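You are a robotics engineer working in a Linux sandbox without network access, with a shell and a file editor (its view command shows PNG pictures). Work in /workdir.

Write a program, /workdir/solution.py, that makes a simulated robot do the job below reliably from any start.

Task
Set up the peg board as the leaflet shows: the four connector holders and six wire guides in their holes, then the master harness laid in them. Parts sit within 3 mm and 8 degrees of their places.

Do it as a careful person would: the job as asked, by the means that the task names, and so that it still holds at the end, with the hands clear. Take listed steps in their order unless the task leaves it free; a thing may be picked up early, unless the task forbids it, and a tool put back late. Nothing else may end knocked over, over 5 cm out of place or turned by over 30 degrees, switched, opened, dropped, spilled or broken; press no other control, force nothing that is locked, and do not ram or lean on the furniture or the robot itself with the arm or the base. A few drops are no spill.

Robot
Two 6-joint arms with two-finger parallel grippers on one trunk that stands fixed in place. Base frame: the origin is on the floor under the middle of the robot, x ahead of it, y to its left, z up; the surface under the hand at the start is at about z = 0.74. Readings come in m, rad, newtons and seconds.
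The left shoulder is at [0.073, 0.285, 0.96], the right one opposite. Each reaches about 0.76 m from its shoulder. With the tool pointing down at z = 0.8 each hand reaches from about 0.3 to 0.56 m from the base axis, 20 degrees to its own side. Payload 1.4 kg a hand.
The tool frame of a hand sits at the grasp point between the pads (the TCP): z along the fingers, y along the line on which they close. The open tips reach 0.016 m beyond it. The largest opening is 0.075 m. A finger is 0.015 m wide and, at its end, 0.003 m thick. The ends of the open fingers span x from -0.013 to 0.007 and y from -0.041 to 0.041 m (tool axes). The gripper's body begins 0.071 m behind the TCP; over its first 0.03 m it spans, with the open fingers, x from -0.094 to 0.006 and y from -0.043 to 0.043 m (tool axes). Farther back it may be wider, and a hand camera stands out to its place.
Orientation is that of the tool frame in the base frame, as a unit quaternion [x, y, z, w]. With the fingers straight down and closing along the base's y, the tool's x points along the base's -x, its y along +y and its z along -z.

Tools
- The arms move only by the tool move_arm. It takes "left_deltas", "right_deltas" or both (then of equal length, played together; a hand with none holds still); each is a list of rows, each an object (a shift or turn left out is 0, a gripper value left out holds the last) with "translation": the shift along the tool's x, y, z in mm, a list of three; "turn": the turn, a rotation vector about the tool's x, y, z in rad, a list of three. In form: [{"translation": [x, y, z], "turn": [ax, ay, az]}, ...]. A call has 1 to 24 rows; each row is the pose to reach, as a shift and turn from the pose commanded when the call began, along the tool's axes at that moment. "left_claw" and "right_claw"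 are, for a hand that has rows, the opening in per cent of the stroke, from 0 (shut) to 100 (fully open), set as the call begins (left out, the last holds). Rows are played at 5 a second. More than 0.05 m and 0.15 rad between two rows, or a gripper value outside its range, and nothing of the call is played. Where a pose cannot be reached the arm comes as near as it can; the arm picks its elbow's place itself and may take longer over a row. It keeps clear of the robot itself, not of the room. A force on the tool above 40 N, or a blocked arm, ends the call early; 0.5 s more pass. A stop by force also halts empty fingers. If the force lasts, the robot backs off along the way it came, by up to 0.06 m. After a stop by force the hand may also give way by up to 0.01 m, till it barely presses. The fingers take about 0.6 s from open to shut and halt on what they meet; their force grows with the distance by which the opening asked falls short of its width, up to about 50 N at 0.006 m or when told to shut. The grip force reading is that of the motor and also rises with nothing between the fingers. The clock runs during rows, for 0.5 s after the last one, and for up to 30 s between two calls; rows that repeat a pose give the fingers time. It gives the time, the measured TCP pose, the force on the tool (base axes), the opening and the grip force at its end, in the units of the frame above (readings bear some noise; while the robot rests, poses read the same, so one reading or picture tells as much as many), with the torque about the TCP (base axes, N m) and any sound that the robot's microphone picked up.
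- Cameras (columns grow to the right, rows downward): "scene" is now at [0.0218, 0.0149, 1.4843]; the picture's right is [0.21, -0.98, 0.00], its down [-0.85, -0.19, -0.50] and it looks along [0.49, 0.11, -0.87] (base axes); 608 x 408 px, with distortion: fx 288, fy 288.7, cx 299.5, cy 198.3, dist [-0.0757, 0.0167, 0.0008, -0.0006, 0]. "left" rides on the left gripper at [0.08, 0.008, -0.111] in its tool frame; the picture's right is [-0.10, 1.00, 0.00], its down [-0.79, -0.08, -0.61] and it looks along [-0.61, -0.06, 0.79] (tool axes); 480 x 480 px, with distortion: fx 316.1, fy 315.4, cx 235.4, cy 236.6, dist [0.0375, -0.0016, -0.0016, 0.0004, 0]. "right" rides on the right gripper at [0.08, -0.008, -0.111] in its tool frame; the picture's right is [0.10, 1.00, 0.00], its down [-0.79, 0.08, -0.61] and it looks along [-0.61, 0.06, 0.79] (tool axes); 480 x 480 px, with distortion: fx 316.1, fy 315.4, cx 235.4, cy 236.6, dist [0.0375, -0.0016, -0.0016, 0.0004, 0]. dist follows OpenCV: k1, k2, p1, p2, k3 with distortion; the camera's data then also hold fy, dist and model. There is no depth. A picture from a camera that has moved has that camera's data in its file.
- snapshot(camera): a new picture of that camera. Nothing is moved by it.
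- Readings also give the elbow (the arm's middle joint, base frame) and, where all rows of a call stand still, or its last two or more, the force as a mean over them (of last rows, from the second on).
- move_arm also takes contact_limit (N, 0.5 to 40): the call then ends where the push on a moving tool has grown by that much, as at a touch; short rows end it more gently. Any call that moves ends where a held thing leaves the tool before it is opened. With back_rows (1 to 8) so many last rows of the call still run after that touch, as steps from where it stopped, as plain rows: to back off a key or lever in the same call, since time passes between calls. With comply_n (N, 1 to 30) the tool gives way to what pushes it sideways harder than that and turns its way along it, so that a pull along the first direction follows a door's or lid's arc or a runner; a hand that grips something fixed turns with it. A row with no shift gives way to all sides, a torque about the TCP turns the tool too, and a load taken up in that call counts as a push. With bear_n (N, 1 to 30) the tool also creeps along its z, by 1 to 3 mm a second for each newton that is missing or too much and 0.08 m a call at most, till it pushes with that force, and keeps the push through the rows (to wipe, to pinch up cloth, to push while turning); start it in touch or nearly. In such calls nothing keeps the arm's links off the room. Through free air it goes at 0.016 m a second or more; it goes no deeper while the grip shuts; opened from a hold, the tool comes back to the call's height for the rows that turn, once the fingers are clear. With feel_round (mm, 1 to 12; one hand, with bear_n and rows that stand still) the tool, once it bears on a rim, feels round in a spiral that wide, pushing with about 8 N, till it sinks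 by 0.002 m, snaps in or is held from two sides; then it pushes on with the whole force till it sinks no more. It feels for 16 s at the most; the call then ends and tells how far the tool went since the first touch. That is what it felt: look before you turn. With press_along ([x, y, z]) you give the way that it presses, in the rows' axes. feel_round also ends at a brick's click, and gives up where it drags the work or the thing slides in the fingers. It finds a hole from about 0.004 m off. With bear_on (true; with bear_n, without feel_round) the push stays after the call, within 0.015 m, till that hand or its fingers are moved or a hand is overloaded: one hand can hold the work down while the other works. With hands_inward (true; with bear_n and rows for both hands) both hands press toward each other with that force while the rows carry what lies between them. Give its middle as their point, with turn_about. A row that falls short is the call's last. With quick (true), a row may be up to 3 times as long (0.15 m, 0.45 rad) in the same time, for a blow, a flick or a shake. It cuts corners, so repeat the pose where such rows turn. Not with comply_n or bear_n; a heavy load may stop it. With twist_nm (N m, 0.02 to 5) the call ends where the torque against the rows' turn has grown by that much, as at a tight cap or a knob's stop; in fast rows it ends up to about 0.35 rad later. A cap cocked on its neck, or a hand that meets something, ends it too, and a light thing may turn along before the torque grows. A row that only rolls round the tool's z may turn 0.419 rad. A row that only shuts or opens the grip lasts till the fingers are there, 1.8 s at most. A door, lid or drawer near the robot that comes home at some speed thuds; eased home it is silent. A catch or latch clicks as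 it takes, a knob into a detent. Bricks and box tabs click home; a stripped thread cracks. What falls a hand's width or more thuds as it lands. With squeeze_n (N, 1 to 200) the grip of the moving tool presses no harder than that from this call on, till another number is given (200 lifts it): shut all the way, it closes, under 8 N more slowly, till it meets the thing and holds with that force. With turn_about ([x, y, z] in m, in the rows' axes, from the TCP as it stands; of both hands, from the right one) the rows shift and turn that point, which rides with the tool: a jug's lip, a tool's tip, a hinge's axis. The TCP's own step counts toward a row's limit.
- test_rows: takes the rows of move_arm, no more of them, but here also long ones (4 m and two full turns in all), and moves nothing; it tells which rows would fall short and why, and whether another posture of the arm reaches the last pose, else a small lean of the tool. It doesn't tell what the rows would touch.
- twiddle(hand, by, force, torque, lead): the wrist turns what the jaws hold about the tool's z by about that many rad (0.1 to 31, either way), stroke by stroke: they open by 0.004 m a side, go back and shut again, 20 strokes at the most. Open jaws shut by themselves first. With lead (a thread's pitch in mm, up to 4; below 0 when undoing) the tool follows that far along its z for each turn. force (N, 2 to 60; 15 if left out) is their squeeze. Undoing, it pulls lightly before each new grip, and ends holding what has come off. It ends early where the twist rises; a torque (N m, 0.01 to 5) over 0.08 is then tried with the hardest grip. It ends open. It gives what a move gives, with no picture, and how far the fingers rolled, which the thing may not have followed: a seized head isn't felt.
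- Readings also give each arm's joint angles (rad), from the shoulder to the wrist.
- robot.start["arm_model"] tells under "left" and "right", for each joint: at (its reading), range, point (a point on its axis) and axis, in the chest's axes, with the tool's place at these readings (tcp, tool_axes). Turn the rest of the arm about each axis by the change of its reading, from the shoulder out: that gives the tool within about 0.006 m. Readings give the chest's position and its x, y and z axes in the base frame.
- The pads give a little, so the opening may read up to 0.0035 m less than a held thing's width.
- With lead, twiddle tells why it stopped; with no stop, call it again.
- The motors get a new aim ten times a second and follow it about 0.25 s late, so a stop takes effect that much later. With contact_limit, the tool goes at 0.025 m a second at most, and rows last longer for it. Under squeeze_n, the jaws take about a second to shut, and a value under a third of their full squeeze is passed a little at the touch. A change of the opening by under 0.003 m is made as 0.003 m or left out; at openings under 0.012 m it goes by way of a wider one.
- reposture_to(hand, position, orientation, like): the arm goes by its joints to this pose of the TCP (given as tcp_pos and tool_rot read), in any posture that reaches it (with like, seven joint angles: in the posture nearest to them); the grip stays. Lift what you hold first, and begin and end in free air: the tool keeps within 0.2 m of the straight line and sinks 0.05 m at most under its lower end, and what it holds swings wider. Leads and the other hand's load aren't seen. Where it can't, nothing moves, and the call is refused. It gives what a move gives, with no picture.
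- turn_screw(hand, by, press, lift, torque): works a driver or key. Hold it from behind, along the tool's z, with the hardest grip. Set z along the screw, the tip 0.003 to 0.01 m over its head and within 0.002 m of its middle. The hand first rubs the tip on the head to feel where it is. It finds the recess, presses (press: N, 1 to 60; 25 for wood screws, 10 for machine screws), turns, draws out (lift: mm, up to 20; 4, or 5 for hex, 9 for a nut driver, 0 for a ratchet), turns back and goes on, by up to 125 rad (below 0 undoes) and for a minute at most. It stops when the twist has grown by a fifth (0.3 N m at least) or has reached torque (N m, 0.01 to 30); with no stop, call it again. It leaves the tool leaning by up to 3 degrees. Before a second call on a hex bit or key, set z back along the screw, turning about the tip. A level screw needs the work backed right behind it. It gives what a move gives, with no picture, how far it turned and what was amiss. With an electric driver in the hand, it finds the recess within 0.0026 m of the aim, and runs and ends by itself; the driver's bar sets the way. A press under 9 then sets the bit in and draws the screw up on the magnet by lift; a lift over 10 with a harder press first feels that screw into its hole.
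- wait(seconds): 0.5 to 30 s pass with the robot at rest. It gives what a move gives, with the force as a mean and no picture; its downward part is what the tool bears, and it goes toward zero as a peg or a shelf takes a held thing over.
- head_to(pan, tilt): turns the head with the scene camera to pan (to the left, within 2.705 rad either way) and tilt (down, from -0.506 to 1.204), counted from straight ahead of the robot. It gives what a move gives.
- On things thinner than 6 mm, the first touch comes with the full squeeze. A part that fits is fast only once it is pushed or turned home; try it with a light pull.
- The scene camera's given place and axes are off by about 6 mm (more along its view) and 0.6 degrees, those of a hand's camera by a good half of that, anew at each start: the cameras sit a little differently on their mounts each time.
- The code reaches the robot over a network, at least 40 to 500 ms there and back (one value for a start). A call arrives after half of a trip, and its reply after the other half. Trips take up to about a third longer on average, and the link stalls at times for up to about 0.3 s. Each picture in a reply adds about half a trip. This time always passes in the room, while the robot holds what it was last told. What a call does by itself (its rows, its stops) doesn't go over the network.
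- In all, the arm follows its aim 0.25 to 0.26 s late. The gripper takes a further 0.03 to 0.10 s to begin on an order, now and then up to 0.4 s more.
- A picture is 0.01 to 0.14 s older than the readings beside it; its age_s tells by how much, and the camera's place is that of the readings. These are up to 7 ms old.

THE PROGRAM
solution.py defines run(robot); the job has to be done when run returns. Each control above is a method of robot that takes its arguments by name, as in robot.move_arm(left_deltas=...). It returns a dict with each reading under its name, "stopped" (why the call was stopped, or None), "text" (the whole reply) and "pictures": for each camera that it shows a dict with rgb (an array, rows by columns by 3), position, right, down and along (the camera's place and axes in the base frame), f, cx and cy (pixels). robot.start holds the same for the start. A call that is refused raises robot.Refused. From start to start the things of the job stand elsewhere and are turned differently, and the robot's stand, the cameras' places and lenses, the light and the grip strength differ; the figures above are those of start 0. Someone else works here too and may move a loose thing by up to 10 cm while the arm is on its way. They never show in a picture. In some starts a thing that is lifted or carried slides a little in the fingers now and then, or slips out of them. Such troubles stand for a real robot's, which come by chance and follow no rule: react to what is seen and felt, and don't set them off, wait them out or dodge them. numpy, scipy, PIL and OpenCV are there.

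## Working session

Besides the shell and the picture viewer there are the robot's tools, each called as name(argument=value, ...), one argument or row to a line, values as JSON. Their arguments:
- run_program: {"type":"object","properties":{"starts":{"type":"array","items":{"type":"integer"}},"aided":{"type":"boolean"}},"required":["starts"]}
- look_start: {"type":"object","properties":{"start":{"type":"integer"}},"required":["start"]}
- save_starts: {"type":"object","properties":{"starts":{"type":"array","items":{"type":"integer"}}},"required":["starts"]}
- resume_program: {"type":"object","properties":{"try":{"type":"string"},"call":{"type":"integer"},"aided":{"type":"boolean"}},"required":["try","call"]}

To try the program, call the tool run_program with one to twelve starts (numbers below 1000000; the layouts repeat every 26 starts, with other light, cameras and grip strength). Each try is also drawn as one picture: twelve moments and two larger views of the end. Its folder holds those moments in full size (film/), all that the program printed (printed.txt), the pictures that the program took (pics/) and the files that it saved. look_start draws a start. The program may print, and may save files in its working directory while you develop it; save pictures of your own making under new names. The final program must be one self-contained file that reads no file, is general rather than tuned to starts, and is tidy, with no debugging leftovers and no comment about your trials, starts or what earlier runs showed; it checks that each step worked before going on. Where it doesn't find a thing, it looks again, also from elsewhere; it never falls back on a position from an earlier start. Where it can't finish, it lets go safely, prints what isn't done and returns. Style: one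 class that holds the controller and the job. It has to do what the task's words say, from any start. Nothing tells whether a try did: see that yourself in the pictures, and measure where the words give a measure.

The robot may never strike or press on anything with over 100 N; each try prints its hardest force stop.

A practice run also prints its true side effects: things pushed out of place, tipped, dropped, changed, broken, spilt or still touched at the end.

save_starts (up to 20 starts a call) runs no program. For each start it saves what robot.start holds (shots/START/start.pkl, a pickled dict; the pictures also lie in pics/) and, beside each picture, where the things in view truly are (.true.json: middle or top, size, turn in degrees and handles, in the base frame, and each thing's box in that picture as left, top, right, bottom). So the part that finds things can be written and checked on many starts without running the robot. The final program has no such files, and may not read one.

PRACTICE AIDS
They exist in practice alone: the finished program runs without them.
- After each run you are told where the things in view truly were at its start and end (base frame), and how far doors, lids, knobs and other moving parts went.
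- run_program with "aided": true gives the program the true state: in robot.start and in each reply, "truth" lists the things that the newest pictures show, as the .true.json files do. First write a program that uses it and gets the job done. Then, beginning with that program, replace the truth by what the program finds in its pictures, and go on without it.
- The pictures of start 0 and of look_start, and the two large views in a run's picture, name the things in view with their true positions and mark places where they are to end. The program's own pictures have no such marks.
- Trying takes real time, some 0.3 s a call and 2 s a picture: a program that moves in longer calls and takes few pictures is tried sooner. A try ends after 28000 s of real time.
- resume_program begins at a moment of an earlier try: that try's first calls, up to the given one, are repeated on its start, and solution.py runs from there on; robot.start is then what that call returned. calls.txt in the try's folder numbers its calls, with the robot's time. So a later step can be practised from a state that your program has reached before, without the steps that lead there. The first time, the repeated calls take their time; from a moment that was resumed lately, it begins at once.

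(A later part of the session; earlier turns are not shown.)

```bash
cd /workdir/dev; cat src/35_handle.py src/36_job.py
```

```text
    # ---------------------------------------------------------------- taking and placing

    def confirm(self, hand, thing, doubt):
        """Looks whether a thing is where it is thought to be; gives its pose, and that pose as the arm has to take it."""
        view, pose = self.look(hand), thing["pose"]
        lean = 0.002 if tilt(pose) < 0.02 else 0.03
        axes, spin = frame(middle(thing["kind"], pose)), 0.01 if thing is self.harness else 0.04
        pose, share = self.refit(thing, pose, [view], axes, (lean, lean, spin, *doubt))
        if share < 0.4:
            self.note(thing, None)
            raise Trouble("the %s %s is not where it was" % (thing["colour"], thing["kind"]))
        return pose, self.tool(hand) @ invert(view["tool"]) @ pose

    def take(self, thing, hand, grasp, target):
        """Picks a thing up with this hand and grasp, to bring it to the target."""
        kind, origin = thing["kind"], thing["pose"]
        grasps = {name: column[[grasp]] for name, column in GRASPS[kind].items()}
        grip, width = grasps["pose"][0], grasps["width"][0]
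        gap = self.grasp_costs(hand, kind, origin, grasps, self.obstacles(thing), slack=1.0)[1][0]
        rise = FREE_HEIGHT - lowest(kind, origin)
        thing["moves"] += 1
        thing["failed"].append(grasp)
        self.use(hand)
        self.opening[hand] = FULL_OPENING
        self.hover(hand, origin @ grip, rise)
        thing["pose"], pose = self.confirm(hand, thing, (0.003, 0.003, 0.002))
        self.set_opening(hand, width + 2 * gap)
        self.glide(hand, shifted(pose @ grip, 0.04 * way_out(pose @ grip)), pace=0.012, learn=True)
        thing["pose"], pose = self.confirm(hand, thing, (0.002, 0.002, 0.0015))
        tool = pose @ grip
        self.settle(hand, shifted(tool, 0.025 * way_out(tool)), 0.0015)
        if np.linalg.norm(self.glide(hand, tool, pace=0.005)[3:]) > 0.0015:
            self.glide(hand, tool, pace=0.005)
        in_hand = invert(self.tool(hand)) @ pose
        self.set_opening(hand, 0.0)
        if abs(self.width(hand) + 0.0007 - width) > 0.0025:
            self.set_opening(hand, width + 2 * gap)
            self.note(thing, None)
            raise Trouble("the fingers did not get the %s %s" % (thing["colour"], kind))
        error = step_between(np.eye(4), in_hand @ grip) * [0, 1, 0, 1, 0, 1]
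        self.held = {"thing": thing, "hand": hand, "in hand": nudge(error) @ invert(grip), "width": width, "tries": 0,
                     "origin": thing["pose"], "target": target, "share": 0.0}
        thing.update(pose=None, seat=None, failed=[])
        self.withdraw(hand, rise)
        self.check_hold(hand)

    def check_hold(self, hand):
        """Looks how the held thing sits between the fingers; gives its pose in the tool's frame as the arm reckons it."""
        held, thing = self.held, self.held["thing"]
        if self.width(hand) < 0.002:
            self.held = None
            raise Trouble("the %s %s has slipped out" % (thing["colour"], thing["kind"]))
        view = self.look(hand)
        tool, scale = view["tool"], 0.3 if thing is self.harness else 1.0
        start = tool @ held["in hand"]
        pose, share = self.refit(thing, start, [view], tool, (0.01, 0.025 * scale, 0.01 * scale, 0.001, 0.0004, 0.001), (5, 3, 2, 2))
        if share < max(0.75, held["share"] - 0.05):
            fall = way_out(tool) * -1.0
            fits = [self.refit(thing, shifted(tool @ frame(rotation=about(1, pitch)) @ held["in hand"], drop * fall), [view], tool,
                               (0.03, 0.2, 0.03, 0.006, 0.0007, 0.006), (12, 9, 7, 5, 3, 2, 2))
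                    for drop, pitch in box((0.0, 0.006, 0.012), scale * np.array([0.0, -0.3, 0.3]))]
            pose, share = max(fits + [(pose, share + 0.08)], key=lambda fit: fit[1])
        held.update({"in hand": invert(tool) @ pose, "share": share})
        return invert(self.tool(hand)) @ pose

    def choose_place(self, hand):
        """The best place for the held thing as it sits in the fingers now, and the gap to open by there."""
        held, thing, kind = self.held, self.held["thing"], self.held["thing"]["kind"]
        blocks, best = self.obstacles(), (np.inf, None, None)
        grasps = {"pose": invert(held["in hand"])[None], "width": np.array([self.width(hand) + 0.0007]), "cost": np.zeros(1)}
        choices = [[held["target"]], self.vacant(thing, list(self.goals(thing).values()), blocks, 0.001)] if held["tries"] <= 3 else []
        choices += [self.vacant(thing, self.spare_holes(thing), blocks, 0.0035), [held["origin"]],
                    self.vacant(thing, self.resting_places(thing), blocks, 0.0035)]
        for slack, poses in itertools.product((1.0, 2.5), choices):
            for pose in (like for pose in poses for like in likenesses(kind, pose)):
                costs, gaps = self.grasp_costs(hand, kind, pose, grasps, blocks, slack=slack)
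                best = min(best, (costs[0], pose, gaps[0]), key=lambda entry: entry[0])
            if best[1] is not None and (held["tries"] <= 5 or self.random.random() < 0.5):
                break
        if best[1] is None:
            raise Trouble("there is no place for the %s %s" % (thing["colour"], kind))
        return best[1:]

    def put(self):
        """Brings the held thing to its place, lets go of it and looks how it sits."""
        hand, thing, kind = self.held["hand"], self.held["thing"], self.held["thing"]["kind"]
        self.held["tries"] += 1
        target = None
        for _ in range(3):
            place, gap = self.choose_place(hand)
            if target is not None and np.allclose(place, target):
                break
            target, rise = place, FREE_HEIGHT - lowest(kind, place)
            self.hover(hand, target @ invert(self.held["in hand"]), rise)
            self.check_hold(hand)
        in_hole = tilt(target) < 0.01 and abs(target[2, 3] - BOARD_Z) < 0.003 and thing is not self.harness
        if in_hole:
            self.insert(hand, target)
        else:
            self.lay(hand, target)
        self.relax(hand)
        self.set_opening(hand, self.width(hand) + 0.0007 + 2 * gap)
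        self.held, thing["pose"], self.inspected = None, target, False
        self.withdraw(hand, rise)
        self.set_opening(hand, FULL_OPENING)
        if in_hole:
            self.note(thing, self.confirm(hand, thing, (0.001, 0.001, 0.004))[0])
        else:
            thing["rough"] = True

    def approach(self, hand, target, height):
        """Brings the held thing to this height over its target and looks how it is held there."""
        before = self.held["in hand"]
        self.glide(hand, shifted(target, height * EZ) @ invert(before), pace=0.012, learn=True)
        grip = self.check_hold(hand)
        if np.linalg.norm(step_between(before, self.held["in hand"]) * np.repeat([0.04, 1.0], 3)) > 0.005:
            raise Trouble("the %s has slid in the fingers" % self.held["thing"]["kind"])
        return grip

    def lay(self, hand, target):
        """Lowers the held thing until it rests at the target."""
        lengthwise = target[:3, 0] * (self.held["thing"] is self.harness)
        for offset in (0.0, 0.0025, -0.0025):
            grip, aim = self.approach(hand, target, 0.034), shifted(target, offset * lengthwise)
            for height in (0.031, 0.017):
                self.settle(hand, shifted(aim, height * EZ) @ invert(grip), 0.0015, lever=0.15)
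            self.glide(hand, shifted(aim, -0.003 * EZ) @ invert(grip), pace=0.004)
            if (self.tool(hand) @ grip)[2, 3] < target[2, 3] + 0.003:
                return
        raise Trouble("the %s does not go down into its place" % self.held["thing"]["kind"])

    def insert(self, hand, target):
        """Puts the held part's peg into the hole at the target; where it misses, it tries close beside."""
        for offset in SEARCH_PATTERN:
            grip = self.approach(hand, target, PEG_LENGTH + 0.011)
            across = unit(self.tool(hand)[:3, 1] * [1, 1, 0])
            aim, tip = shifted(target, offset @ [np.cross(across, EZ), across]), carry(grip, PEG_TIP)
            self.glide(hand, shifted(aim, (PEG_LENGTH + 0.005) * EZ) @ invert(grip), learn=True)
            self.land(hand, tip, aim[:3, 3] - 0.0005 * EZ)
            for push in (-0.005, 0.005, 0.015, 0.028):
                self.glide(hand, shifted(aim, -push * EZ) @ invert(grip), pace=0.005)
                depth = target[2, 3] - carry(self.tool(hand), tip)[0, 2]
                if depth < 0.002 or depth > PEG_LENGTH - 0.001:
                    break
            if depth > 0.008:
                return
            self.relax(hand)
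            self.glide(hand, shifted(self.tool(hand), 0.009 * EZ))
        raise Trouble("the peg does not go into its hole")

    def land(self, hand, tip, mouth):
        """Lowers a point of the tool through mouth by the shoulder alone, after lining it up with two other joints.

        The joints' friction spoils any fine motion of all joints at once, but holds those still that are not to move.
        """
        for tries_left in range(6, -1, -1):
            q, point = self.joints(hand), carry(self.tool(hand), tip)[0]
            _, pivots, axes = arm_chain(hand, q)
            slopes = np.cross(axes, point - pivots)
            fall = slopes[1] / slopes[1, 2]
            miss, level = (mouth - point - fall * (mouth - point)[2])[:2], (slopes - np.outer(slopes[:, 2], fall))[:, :2]
            if np.abs(miss).max() < 0.0005 or not tries_left:
                break
            pair = max(([3, 4], [2, 4], [3, 0], [2, 0]), key=lambda joints: min(np.linalg.svd(level[joints])[1][-1], 0.1))
            change = np.linalg.solve(level[pair].T, miss)
            q[pair] += np.clip(change, -0.03, 0.03) * (np.abs(change) * np.linalg.norm(level[pair], axis=1) > 0.0004)
            self.follow(hand, [q], learn=True)
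        drop = (mouth[2] - 0.004 - point[2]) / slopes[1, 2]
        self.follow(hand, q + np.outer([0.35, 0.7, 1.0], np.eye(6)[1] * drop))

    # ---------------------------------------------------------------- the job

    def prepare(self):
        """Folds the arms aside, finds the board, and calibrates both arms on it."""
        for hand in HANDS:
            self.take_command(hand)
            self.follow(hand, self.joint_path(hand, [self.joints(hand), PARKED]), rest=2)
        self.find_board()
        scene = self.look("scene")
        self.find_stand(scene)
        self.find_leaflet(scene)
        for hand in HANDS[::-1]:
            self.use(hand)

    def measure(self, thing):
        """Finds the exact pose of a thing that is roughly known."""
        start, thing["rough"] = thing["pose"], False
        if thing is self.harness:
            self.measure_harness(start)
        else:
            spot = middle(thing["kind"], start)
            pose, share, lead = self.identify(thing, spot, self.survey([spot]))
            self.note(thing, pose if share > 0.6 and lead > 0.05 else None)
        self.stale = thing["pose"] is None

    def inspect(self):
        """Looks from close by whether each part sits in its hole, the right way round."""
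        views = self.survey([middle(part["kind"], part["pose"]) for part in self.parts], 2.0)
        for part in self.parts:
            near = self.views_of(middle(part["kind"], part["pose"]), views)
            for view in near:
                self.mark_known(view, part)
            if len(near) >= 2:
                pose, share, lead = self.fit_sides(part, part["pose"], near)
                if share < 0.4 or lead > 0.06:
                    self.note(part, pose if share >= 0.4 else None)
        self.inspected, self.stale = True, any(part["pose"] is None for part in self.parts)

    def cheapest(self, things, goals, depths):
        """The first move, as thing, hand, grasp and target, of the cheapest plan for any of these things; or None."""
        best = np.inf, None
        for most in depths:
            for thing in things:
                cost, move = self.plan(thing, goals(thing), most)
                if move and cost + 0.5 * len(thing["failed"]) < best[0]:
                    best = cost + 0.5 * len(thing["failed"]), (thing, *move)
            if best[0] < 3.5 * most:
                break
        return best[1]

    def next_move(self):
        """The next move in the leaflet's order: holders, guides, harness. A part that is in the way is put aside first."""
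        pending = [thing for thing in self.things if thing["seat"] is None]
        if len(pending) > 1:
            pending = [thing for thing in pending if thing is not self.harness]
        ready = [thing for thing in pending if thing["pose"] is not None and thing["moves"] < 10]
        for kind in dict.fromkeys(thing["kind"] for thing in pending):
            due = [thing for thing in ready if thing["kind"] == kind]
            others = [thing for thing in ready if thing["kind"] != kind and lowest(thing["kind"], thing["pose"]) < BENCH_Z + 0.004
                      and any(np.linalg.norm(thing["pose"][:3, 3] - blocked["pose"][:3, 3]) < 0.1 for blocked in due)]
            for self.least_room in (0.0008, -0.0007):
                move = (self.cheapest(due, lambda thing: list(self.goals(thing).values()), (1, 3))
                        or self.cheapest(others, self.spare_holes, (1, 2)))
                if move:
                    return move
        raise Trouble("no way was found for " + self.describe(pending))

    @staticmethod
    def describe(things):
        return ", ".join("the %s %s" % (thing["colour"], thing["kind"]) for thing in things)

    def advance(self):
        """Does the next step of the job."""
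        seated = all(part["seat"] is not None for part in self.parts)
        rough = [thing for thing in (self.things if seated else self.parts) if thing["rough"] and thing["pose"] is not None]
        if len(self.calibrated) < len(HANDS):
            self.prepare()
        elif self.held:
            self.put()
        elif self.stale:
            self.take_stock()
        elif seated and not self.inspected and self.harness["moves"] == 0:
            self.inspect()
        elif rough:
            self.measure(rough[0])
        else:
            self.take(*self.next_move())

    def get_clear(self):
        """After a setback, lifts the hands into free air."""
        for hand in HANDS if self.board is not None else ():
            if self.held and self.held["hand"] == hand and self.width(hand) < 0.002:
                self.held = None
            try:
                self.withdraw(hand)
            except Trouble:
                continue

    def let_go(self):
        """Sets down what is still held, right below the hand, and parks the arms."""
        if self.held:
            hand = self.held["hand"]
            tool, blocks = self.tool(hand), self.obstacles()
            points = np.vstack([gripper_spheres(self.width(hand))[0], self.load()])
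            drops = np.arange(0.0, 0.3, 0.002)
            free = clearance(carry(shifted(tool, -drops[:, None] * EZ), points), 0.0, blocks) > 0
            self.glide(hand, shifted(tool, -drops[free.argmin()] * EZ), pace=0.005)
            self.set_opening(hand, self.width(hand) + 2 * FINGER_GAPS[0])
            self.held = None
            self.withdraw(hand)
        for hand in HANDS if self.board is not None else ():
            self.park(hand)

    def run(self):
        setbacks = 0
        while setbacks < 20 and any(thing["seat"] is None for thing in self.things):
            try:
                self.advance()
            except (Trouble, self.robot.Refused) as trouble:
                print("Setback:", trouble)
                setbacks, self.stale = setbacks + 1, True
                self.get_clear()
        try:
            self.let_go()
        except (Trouble, self.robot.Refused) as trouble:
            print("The arms are not parked:", trouble)
        undone = [thing for thing in self.things if thing["seat"] is None]
        print("Not in place: " + self.describe(undone) if undone else "The peg board is set up and the harness is laid in.")


def run(robot):
    PegBoardJob(robot).run()
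```

```bash
cd /workdir/dev; cat spy.py ed.py ds.py bench.py t32.py build.py; ls ../runs
```

```text
import pickle, time, os, traceback, builtins
np.set_printoptions(precision=4, suppress=True, linewidth=200)
class Tape:
    def __init__(s,robot):
        s.r=robot; s.start=robot.start; s.Refused=robot.Refused; s.f=open('tape.pkl','wb'); pickle.dump(dict(robot.start),s.f); s.n=0; os.makedirs('v',exist_ok=True)
    def __getattr__(s,name):
        def f(**kw):
            try: r=getattr(s.r,name)(**kw)
            except s.Refused as e:
                pickle.dump((name,kw,str(e)),s.f); s.f.flush(); raise
            d=dict(r); d['pictures']={}
            for c,p in (r.get('pictures') or {}).items():
                s.n+=1; cv2.imwrite('v/%04d.png'%s.n,np.ascontiguousarray(p['rgb'][:,:,::-1])); d['pictures'][c]=dict(p,rgb=s.n)
            pickle.dump((name,kw,d),s.f); s.f.flush(); return r
        return f
def mm(x): return np.round(np.asarray(x)*1000,1).tolist()
class Spy(PegBoardJob):
    def __init__(s, robot, log='log.txt'):
        super().__init__(robot); s.f=open(log,'w'); s.nv=0; s.nc=0; s.truth=[]; s.moves=[]; s.last=None
    def log(s,*a): builtins.print('[%d %.0f]'%(s.nc,s.state['clock']),*a,file=s.f,flush=True)
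    def W(s):
        bc=s.board[:3,3]; return s.board@frame(-np.array([round((bc[0]+0.02)/0.05)*0.05-0.02,round((bc[1]-0.025)/0.05)*0.05+0.025,0.761]))
    def name(s,t): return t['colour']+str(next(i for i,x in enumerate(s.things) if x is t))
    def at(s,T):
        L=invert(s.board)@T; return '(%.0f,%.0f,%.0f t%.0f y%.0f)'%(*L[:3,3]*1000,np.degrees(tilt(L)),np.degrees(np.arctan2(L[1,0],L[0,0])))
    def true(s,t,pose):
        c=[x for x in s.truth if t['kind'] in x['name']]
        if pose is None or not c: return ''
        T=invert(s.W())@pose; m=middle(t['kind'],T); x=min(c,key=lambda x:np.linalg.norm(x['centre']-m))
        return 'TRUE err %s tilt %.0f/%d yaw %.0f/%.0f'%(mm(m-x['centre']),np.degrees(tilt(T)),x['tilt'],np.degrees(np.arctan2(T[1,0],T[0,0])),x['yaw'])
    def call(s,control,**kw):
        s.nc+=1
        r=super().call(control,**kw)
        if r.get('truth'): s.truth=r['truth']
        if r.get('stopped') or 'reach' in r['text']: s.log('STOP',control,r.get('stopped'),[l for l in r['text'].split('\n') if 'reach' in l])
        return r
    def look(s,camera):
        v=super().look(camera); s.nv+=1; v['id']=s.nv; s.last=v
        d={k:x for k,x in v.items() if k not in('rgb','maps')}; d.update(truth=s.truth,board=s.board,call=s.nc,white=np.median(s.whites[camera] or [np.full(3,200.)],0),stand=s.stand,leaflet=s.leaflet)
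        d['things']=[dict(p) for p in s.things]; d['held']=s.held and (next(i for i,x in enumerate(s.things) if x is s.held['thing']),s.held['in hand']); d['model tool']=s.tool(camera) if camera in HANDS else None
        pickle.dump(d,open(getattr(s.robot,'__dict__').get('dir','')+'v/%04d.pkl'%s.nv,'wb')); return v
    def survey(s,spots,*a):
        n=s.nv; r=super().survey(spots,*a); s.log('survey',len(spots),'spots, views',n+1,'-',s.nv,'cpu %.0f'%time.process_time()); return r
    def use(s,h):
        new=h not in s.calibrated; super().use(h)
        if new: s.log('calibrated',h,len(s.fixes[h]),'tips',h in s.fingertips)
    def identify(s,p,spot,views):
        r=super().identify(p,spot,views); s.log(' identify',s.name(p),mm(spot-s.board[:3,3])[:2],'share %.2f lead %.2f'%r[1:],r[0] is not None and s.at(r[0]),s.true(p,r[0])); return r
    def note(s,t,pose):
        super().note(t,pose)
        if t['moves'] or pose is None or t is s.harness: s.log(' note',s.name(t),pose is not None and s.at(pose),'seat',t['seat'],s.true(t,pose))
    def take_stock(s): s.log('STOCK'); super().take_stock(); s.log('stock done; missing',[s.name(t) for t in s.things if t['pose'] is None],s.stand is not None,s.leaflet is not None)
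    def inspect(s): s.log('INSPECT'); super().inspect()
    def refit(s,t,start,views,*a,**k):
        r=super().refit(t,start,views,*a,**k); s.fit=r; s.fits=getattr(s,'fits',[])+[round(float(r[1]),2)]; return r
    def confirm(s,h,t,d):
        p0=t['pose']; s.fits=[]
        try: return super().confirm(h,t,d)
        finally: e=step_between(p0,s.fit[0]); s.log('  confirm v%d'%s.nv,int(s.last['fixed']),s.fits,'moved',mm(s.fit[0][:3,3]-p0[:3,3]),'%.1f deg'%np.degrees(np.linalg.norm(e[:3])),s.true(t,s.fit[0]))
    def check_hold(s,h):
        g0=s.held['in hand']; t=s.held['thing']; s.fits=[]; g=super().check_hold(h); e=step_between(np.eye(4),s.held['in hand']@invert(g0))
        s.log('  hold v%d'%s.nv,int(s.last['fixed']),'w%.1f'%(1000*s.width(h)),s.fits[0],len(s.fits)>1 and max(s.fits[1:]),'chg',mm(e[3:]),np.round(np.degrees(e[:3]),1).tolist(),s.true(t,s.tool(h)@g)); return g
    def take(s,t,h,g,target):
        G=GRASPS[t['kind']]; s.log('TAKE',s.name(t),s.at(t['pose']),h,'g%d w%.0f'%(g,G['width'][g]*1000),'lean %.0f>%.0f'%tuple(180-np.degrees(tilt(T@G['pose'][g])) for T in(t['pose'],target)),'to',s.at(target),'cpu %.0f'%time.process_time())
        super().take(t,h,g,target)
    def glide(s,h,*goals,**k):
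        e=super().glide(h,*goals,**k); s.trace=getattr(s,'trace',[])+[mm(goals[-1][:3,:3]@e[3:])]; return e
    def set_opening(s,h,o):
        super().set_opening(h,o)
        if o==0: s.log('  grip w%.1f'%(1000*s.width(h)),'glides',s.trace[-4:])
    def land(s,h,tip,mouth):
        n=s.nc; super().land(h,tip,mouth); s.log('  land',s.nc-n-1,'steps',mm(carry(s.tool(h),tip)[0]-mouth)); s.trace=[]
    def relax(s,h): s.log('  pushed',s.trace[-4:],s.state[h+'_contact_force']); super().relax(h)
    def insert(s,h,t): s.log(' insert',s.at(t)); super().insert(h,t)
    def lay(s,h,t): s.log(' lay',s.at(t)); super().lay(h,t)
    def advance(s):
        try: super().advance()
        except Exception as e: s.log('TROUBLE',repr(e)); raise
def run(robot):
    s=Spy(Tape(robot))
    try: s.run()
    except Exception: s.log('CRASH',traceback.format_exc())
    s.log('END cpu %.0f'%time.process_time(),[t['seat'] for t in s.things])
import glob
def sub(old,new,n=1):
    hits=[(p,open(p).read()) for p in sorted(glob.glob('/workdir/dev/src/*.py'))]; hits=[(p,s) for p,s in hits if old in s]
    assert sum(s.count(old) for p,s in hits)==n,(old,[(p,s.count(old)) for p,s in hits])
    for p,s in hits: open(p,'w').write(s.replace(old,new))
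def method(name,new):
    import re
    for p in sorted(glob.glob('/workdir/dev/src/*.py')):
        s=open(p).read(); m=re.search(r'^( *)def %s\('%name,s,re.M)
        if m:
            ind=m.group(1); e=re.search(r'\n\n+(?= {0,%d}\S)'%len(ind),s[m.end():]); end=m.end()+e.start()+1 if e else len(s)
            open(p,'w').write(s[:m.start()]+new.strip('\n')+'\n'+s[end:]); return
    raise KeyError(name)
"""Evaluation cases: hand views with the true poses of the parts."""
from dv import *
import os,sys
def Wof(board):
    bc=board[:3,3]; return board@frame(-np.array([round((bc[0]+0.02)/0.05)*0.05-0.02,round((bc[1]-0.025)/0.05)*0.05+0.025,0.761]))
def job(v):
    class R: start={}
    j=PegBoardJob(R); j.board=v['board']; j.stand=v['stand']; j.leaflet=v['leaflet']; return j
def cases(run):
    p=f'/tmp/cases_{run}.pkl'
    if os.path.exists(p): return pickle.load(open(p,'rb'))
    V=[pickle.load(open(f,'rb')) for f in sorted(glob.glob(f'/workdir/runs/{run}/v/*.pkl'))]; out=[]
    if run.startswith('014'):
        from t24 import known
        k=known(run)
        for v in V: v['things']=k['parts']+[k['harness']]; v['stand']=k['stand']; v['leaflet']=k['leaflet']; v['held']=None
    for n,v in enumerate(V):
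        if v['camera'] not in HANDS or n<12 or v['board'] is None: continue
        W=Wof(v['board']); poses=[]
        for i in range(10):
            kind=v['things'][i]['kind']
            if v['held'] and v['held'][0]==i: T=v['tool']@v['held'][1]
            else: T=next((u['things'][i]['pose'] for u in V[n:n+60] if u['things'][i]['pose'] is not None),None)
            c=[t for t in v['truth'] if kind in t['name']]
            if T is not None and c:
                m=middle(kind,T); t=min(c,key=lambda t:np.linalg.norm(carry(W,[t['centre']])[0]-m)); tc=carry(W,[t['centre']])[0]
                if np.linalg.norm(tc-m)<0.008 and abs(np.degrees(tilt(T))-t['tilt'])<4:
                    R=T[:3,:3] if t['tilt']>1 else W[:3,:3]@about(2,np.radians(t['yaw']))
                    poses.append((frame(tc,R)@frame(-SHAPES[kind]['middle']),True)); continue
            poses.append((T,False))
        ok=[i for i,(T,g) in enumerate(poses) if g and np.linalg.norm(T[:3,3]-v['pose'][:3,3])<0.3 and ((abs(pixels_of(v,[middle(v['things'][i]['kind'],T)])[0]-240)<205).all())]
        if ok: out.append(dict(run=run,id=v['id'],ok=ok,poses=[T for T,_ in poses],held=v['held'] and v['held'][0],stand=v['stand'],leaflet=v['leaflet'],harness=v['things'][10]['pose']))
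    pickle.dump(out,open(p,'wb')); return out
def load(c,maps=True):
    v=view(c['run'],c['id']); v['stand']=c['stand']; v['leaflet']=c['leaflet']; j=job(v)
    for p,T in zip(j.parts,c['poses']): p['pose']=T
    j.harness['pose']=c['harness']
    if maps: v['maps']=colour_maps(v['rgb'],v['white'])
    return j,v
def samples(runs):
    S={k:[] for k in COLOURS+('bg',)}; rng=np.random.default_rng(0)
    for run in runs:
        for c in cases(run):
            j,v=load(c,False); im=cv2.GaussianBlur(v['rgb'],(0,0),0.6); allm=np.zeros((480,480),np.uint8)
            for p in j.parts:
                if p['pose'] is not None: paint(allm,v,pieces_of(SHAPES[p['kind']],p['pose']))
            if c['harness'] is not None: paint(allm,v,pieces_of(HARNESS,c['harness']))
            for i in c['ok']:
                p=j.parts[i]; sh=SHAPES[p['kind']]; m=cv2.erode(paint(np.zeros((480,480),np.uint8),v,pieces_of(sh,p['pose'])),np.ones((7,7),np.uint8))
                P=carry(p['pose'],FILLINGS[p['kind']]+sh['middle']); P=P[rng.choice(len(P),300)]; sc=j.screens(p['pose'][:3,3],p)
                for d in np.r_[np.eye(3),-np.eye(3)]: P=P[in_sight(v,P+0.002*d,sc)] if len(P) else P
                if len(P):
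                    px=pixels_of(v,P).round().astype(int); px=px[m[px[:,1],px[:,0]]>0]; S[p['colour']].append(np.c_[im[px[:,1],px[:,0]],np.tile(v['white'],(len(px),1))])
            bg=np.argwhere((cv2.dilate(allm,np.ones((31,31),np.uint8))>0)&(cv2.dilate(allm,np.ones((15,15),np.uint8))==0))
            if len(bg) and all(T is not None for T in c['poses']): bg=bg[rng.choice(len(bg),600)]; S['bg'].append(np.c_[im[bg[:,0],bg[:,1]],np.tile(v['white'],(len(bg),1))])
    return {k:np.vstack(x) for k,x in S.items()}
RUNS=['014_start%d'%i for i in range(6)]+['017_start0','017_start5']
if __name__=='__main__':
    S=samples(sys.argv[1:] or RUNS); pickle.dump(S,open('/tmp/S.pkl','wb')); print({k:len(x) for k,x in S.items()})
from ds import *
import rp
from multiprocessing import Pool
FIXED=True
def one(c):
    j,v=load(c); rng=np.random.default_rng(c['id']); out=[]
    for i in [i for i in c['ok'] if c['held'] in(None,i)][:4]:
        p=j.parts[i]; T=p['pose']; m=middle(p['kind'],T); ax=frame(m); lean=0.002 if tilt(T)<0.02 and c['held']!=i else 0.025
        st=ax@nudge(rng.normal(size=6)*np.r_[lean/2,lean/2,0.02,[0.0012]*3])@invert(ax)@T
        pose,share=j.refit(p,st,[v],ax,(lean,lean,0.04,0.003,0.003,0.003))
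        e=middle(p['kind'],pose)-m; d=unit(m-v['pose'][:3,3]); vis=len(edge_points(SHAPES[p['kind']],T,v,j.screens(m,p))[0])
        out.append((c['run'],c['id'],i,p['colour'],c['held']==i,e@d*1000,np.linalg.norm(np.cross(e,d))*1000,share,vis,pose,v['fixed']))
    return out
def bench(runs,step=1):
    C=[c for r in runs for c in cases(r)][::step]
    with Pool(2) as P: R=[x for o in P.map(one,C,8) for x in o]
    R=[r for r in R if r[8]>40 and (r[10] or not FIXED)]
    for name,sel in [(k,[r for r in R if r[3]==k]) for k in COLOURS]+[('held',[r for r in R if r[4]]),('all',R)]:
        d=np.array([r[5] for r in sel]); s=np.array([r[7] for r in sel])
        print('%-7s n%4d depth mean %.2f sd %.2f p95 %.1f max %.1f | share med %.2f p5 %.2f min %.2f'%(name,len(d),d.mean(),d.std(),np.percentile(abs(d),95),abs(d).max(),np.median(s),np.percentile(s,5),s.min()))
    pickle.dump((C,R),open('/tmp/R.pkl','wb')); return C,R
def show(C,sel,cols=6):
    ims=[[],[]]
    for r in sel:
        c=[c for c in C if (c['run'],c['id'])==r[:2]][0]; j,v=load(c); p=j.parts[r[2]]; h=int(v['f']*0.038/np.linalg.norm(p['pose'][:3,3]-v['pose'][:3,3]))
        a=[cv2.resize(rp.overlay(p['kind'],r[9],u,3,h),(300,300),interpolation=cv2.INTER_AREA) for u in(v,dict(v,rgb=np.dstack([v['maps'][p['colour']]//2]*3)))]
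        cv2.putText(a[1],'%s %d d%.1f s%.2f'%(r[0][1:].replace('start',''),r[1],r[5],r[7]),(3,14),0,0.5,(0,255,255),1); ims[0].append(a[0]); ims[1].append(a[1])
    montage([i for k in range(0,len(sel),cols) for row in ims for i in row[k:k+cols]],cols)
if __name__=='__main__':
    C,R=bench(sys.argv[1:] or RUNS); show(C,sorted(R,key=lambda r:-abs(r[5]))[:6]+sorted(R,key=lambda r:r[7])[:6])
import core, bench, numpy as np, sys
from core import sample
def make(lum,win,slope,off,gam=1.0):
    def find_edges(view, colour, pixels, normals, reach):
        steps = np.arange(-reach - 3, reach + 3.01, 0.5)
        lines = pixels[:, None] + steps[:, None] * normals[:, None]
        total = np.cumsum(sample(view["maps"][colour], lines), 1, dtype=float) / (12 * 127)
        total = np.c_[np.zeros(len(total)), total]
        drop = total[:, 6:-7] - total[:, :-13] - total[:, 13:] + total[:, 7:-6]
        best = (drop - 0.15 * np.abs(steps[6:-6]) / reach).argmax(1)
        rgb = sample(view["rgb"], lines).astype(float)
        rgb = 255*(rgb/255)**gam
        rgb -= (1-lum)*rgb.mean(2,keepdims=True)
        change = np.linalg.norm(rgb[:, 2:] - rgb[:, :-2], axis=2)
        d=steps[1:-1] - steps[6:-6][best, None]
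        peak = (change * (np.abs(d) <= win)*np.exp(slope*d)).argmax(1)
        around = np.clip(peak, 2, change.shape[1] - 3)[:, None] + np.arange(-2, 3)
        change = np.take_along_axis(change, around, 1)
        weight = np.maximum(change - 0.5 * change[:, 2:3], 0) + 1e-6
        clear = (drop[np.arange(len(best)), best] > 0.3) * np.clip(change[:, 2] / (10+15*lum), 0, 1)
        return (weight * steps[1:-1][around]).sum(1) / weight.sum(1)+off, clear
    return find_edges
if __name__=='__main__':
  for a in eval(sys.argv[1]):
    print(a); core.find_edges=make(*a); bench.bench(bench.RUNS)
import glob, sys
parts=[open(f).read() for f in sorted(glob.glob('/workdir/dev/src/*.py'))]
core=''.join(parts)
open('/workdir/dev/core.py','w').write(core)
if len(sys.argv)>1:
    extra=''.join(open('/workdir/dev/'+f).read() for f in sys.argv[1:])
    open('/workdir/solution.py','w').write(core+'\n'+extra)
else:
    open('/workdir/solution.py','w').write(core)
002_start1
003_start2
005_start2
005_start29
005_start6
006_start2
006_start37
006_start6
007_start11
007_start13
007_start8
008_start11
008_start13
008_start8
009_start1
009_start2
009_start3
010_start10
010_start5
011_start10
011_start5
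012_start10
012_start5
012_start9
013_start10
013_start5
013_start9
014_start0
014_start1
014_start2
014_start3
014_start4
014_start5
015_start5
016_start10
016_start11
016_start3
016_start5
016_start6
016_start7
016_start8
016_start9
017_start0
017_start5
```

```bash
cd /workdir/dev; export OMP_NUM_THREADS=1 OPENBLAS_NUM_THREADS=1; python3 build.py spy.py; ls /tmp/cases_* ; time python3 t32.py "[(0.15,1.5,0,-0.12),(0.3,1.5,0,-0.1),(0.15,1.5,0,0.12)]"
```

```text
/tmp/cases_014_start0.pkl
/tmp/cases_014_start1.pkl
/tmp/cases_014_start2.pkl
/tmp/cases_014_start3.pkl
/tmp/cases_014_start4.pkl
/tmp/cases_014_start5.pkl
/tmp/cases_017_start0.pkl
/tmp/cases_017_start5.pkl
(0.15, 1.5, 0, -0.12)
blue    n  45 depth mean 0.10 sd 0.95 p95 1.5 max 3.9 | share med 0.92 p5 0.81 min 0.60
red     n  32 depth mean 0.44 sd 1.08 p95 2.5 max 3.8 | share med 0.92 p5 0.82 min 0.76
yellow  n  27 depth mean -0.00 sd 1.27 p95 2.8 max 3.5 | share med 0.86 p5 0.74 min 0.73
green   n  48 depth mean 0.72 sd 1.56 p95 2.8 max 6.7 | share med 0.81 p5 0.65 min 0.57
orange  n 135 depth mean -0.34 sd 1.13 p95 2.1 max 3.3 | share med 0.91 p5 0.78 min 0.41
held    n  69 depth mean 0.23 sd 0.94 p95 1.9 max 3.5 | share med 0.89 p5 0.73 min 0.56
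all     n 287 depth mean 0.03 sd 1.26 p95 2.3 max 6.7 | share med 0.90 p5 0.73 min 0.41
(0.3, 1.5, 0, -0.1)
blue    n  45 depth mean 0.07 sd 0.87 p95 1.5 max 3.2 | share med 0.92 p5 0.81 min 0.55
red     n  32 depth mean 0.36 sd 1.06 p95 2.4 max 3.5 | share med 0.92 p5 0.82 min 0.81
yellow  n  27 depth mean 0.11 sd 1.22 p95 2.7 max 3.1 | share med 0.84 p5 0.75 min 0.68
green   n  48 depth mean 0.94 sd 1.65 p95 3.4 max 6.7 | share med 0.79 p5 0.64 min 0.51
orange  n 135 depth mean -0.31 sd 1.11 p95 2.2 max 3.3 | share med 0.91 p5 0.77 min 0.41
held    n  69 depth mean 0.23 sd 0.93 p95 2.0 max 3.4 | share med 0.88 p5 0.69 min 0.55
all     n 287 depth mean 0.07 sd 1.27 p95 2.7 max 6.7 | share med 0.90 p5 0.72 min 0.41
(0.15, 1.5, 0, 0.12)
blue    n  45 depth mean -1.07 sd 1.08 p95 3.1 max 3.5 | share med 0.92 p5 0.80 min 0.61
red     n  32 depth mean -0.91 sd 1.19 p95 2.8 max 3.9 | share med 0.92 p5 0.82 min 0.79
yellow  n  27 depth mean -1.18 sd 1.61 p95 3.8 max 4.0 | share med 0.85 p5 0.74 min 0.73
green   n  48 depth mean -0.52 sd 1.70 p95 3.7 max 5.3 | share med 0.80 p5 0.66 min 0.57
orange  n 135 depth mean -1.71 sd 1.28 p95 3.9 max 5.1 | share med 0.90 p5 0.77 min 0.43
held    n  69 depth mean -0.45 sd 0.97 p95 2.1 max 2.6 | share med 0.88 p5 0.73 min 0.56
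all     n 287 depth mean -1.27 sd 1.43 p95 3.8 max 5.3 | share med 0.90 p5 0.74 min 0.43
real	0m51.336s
user	1m15.154s
sys	0m13.998s
```

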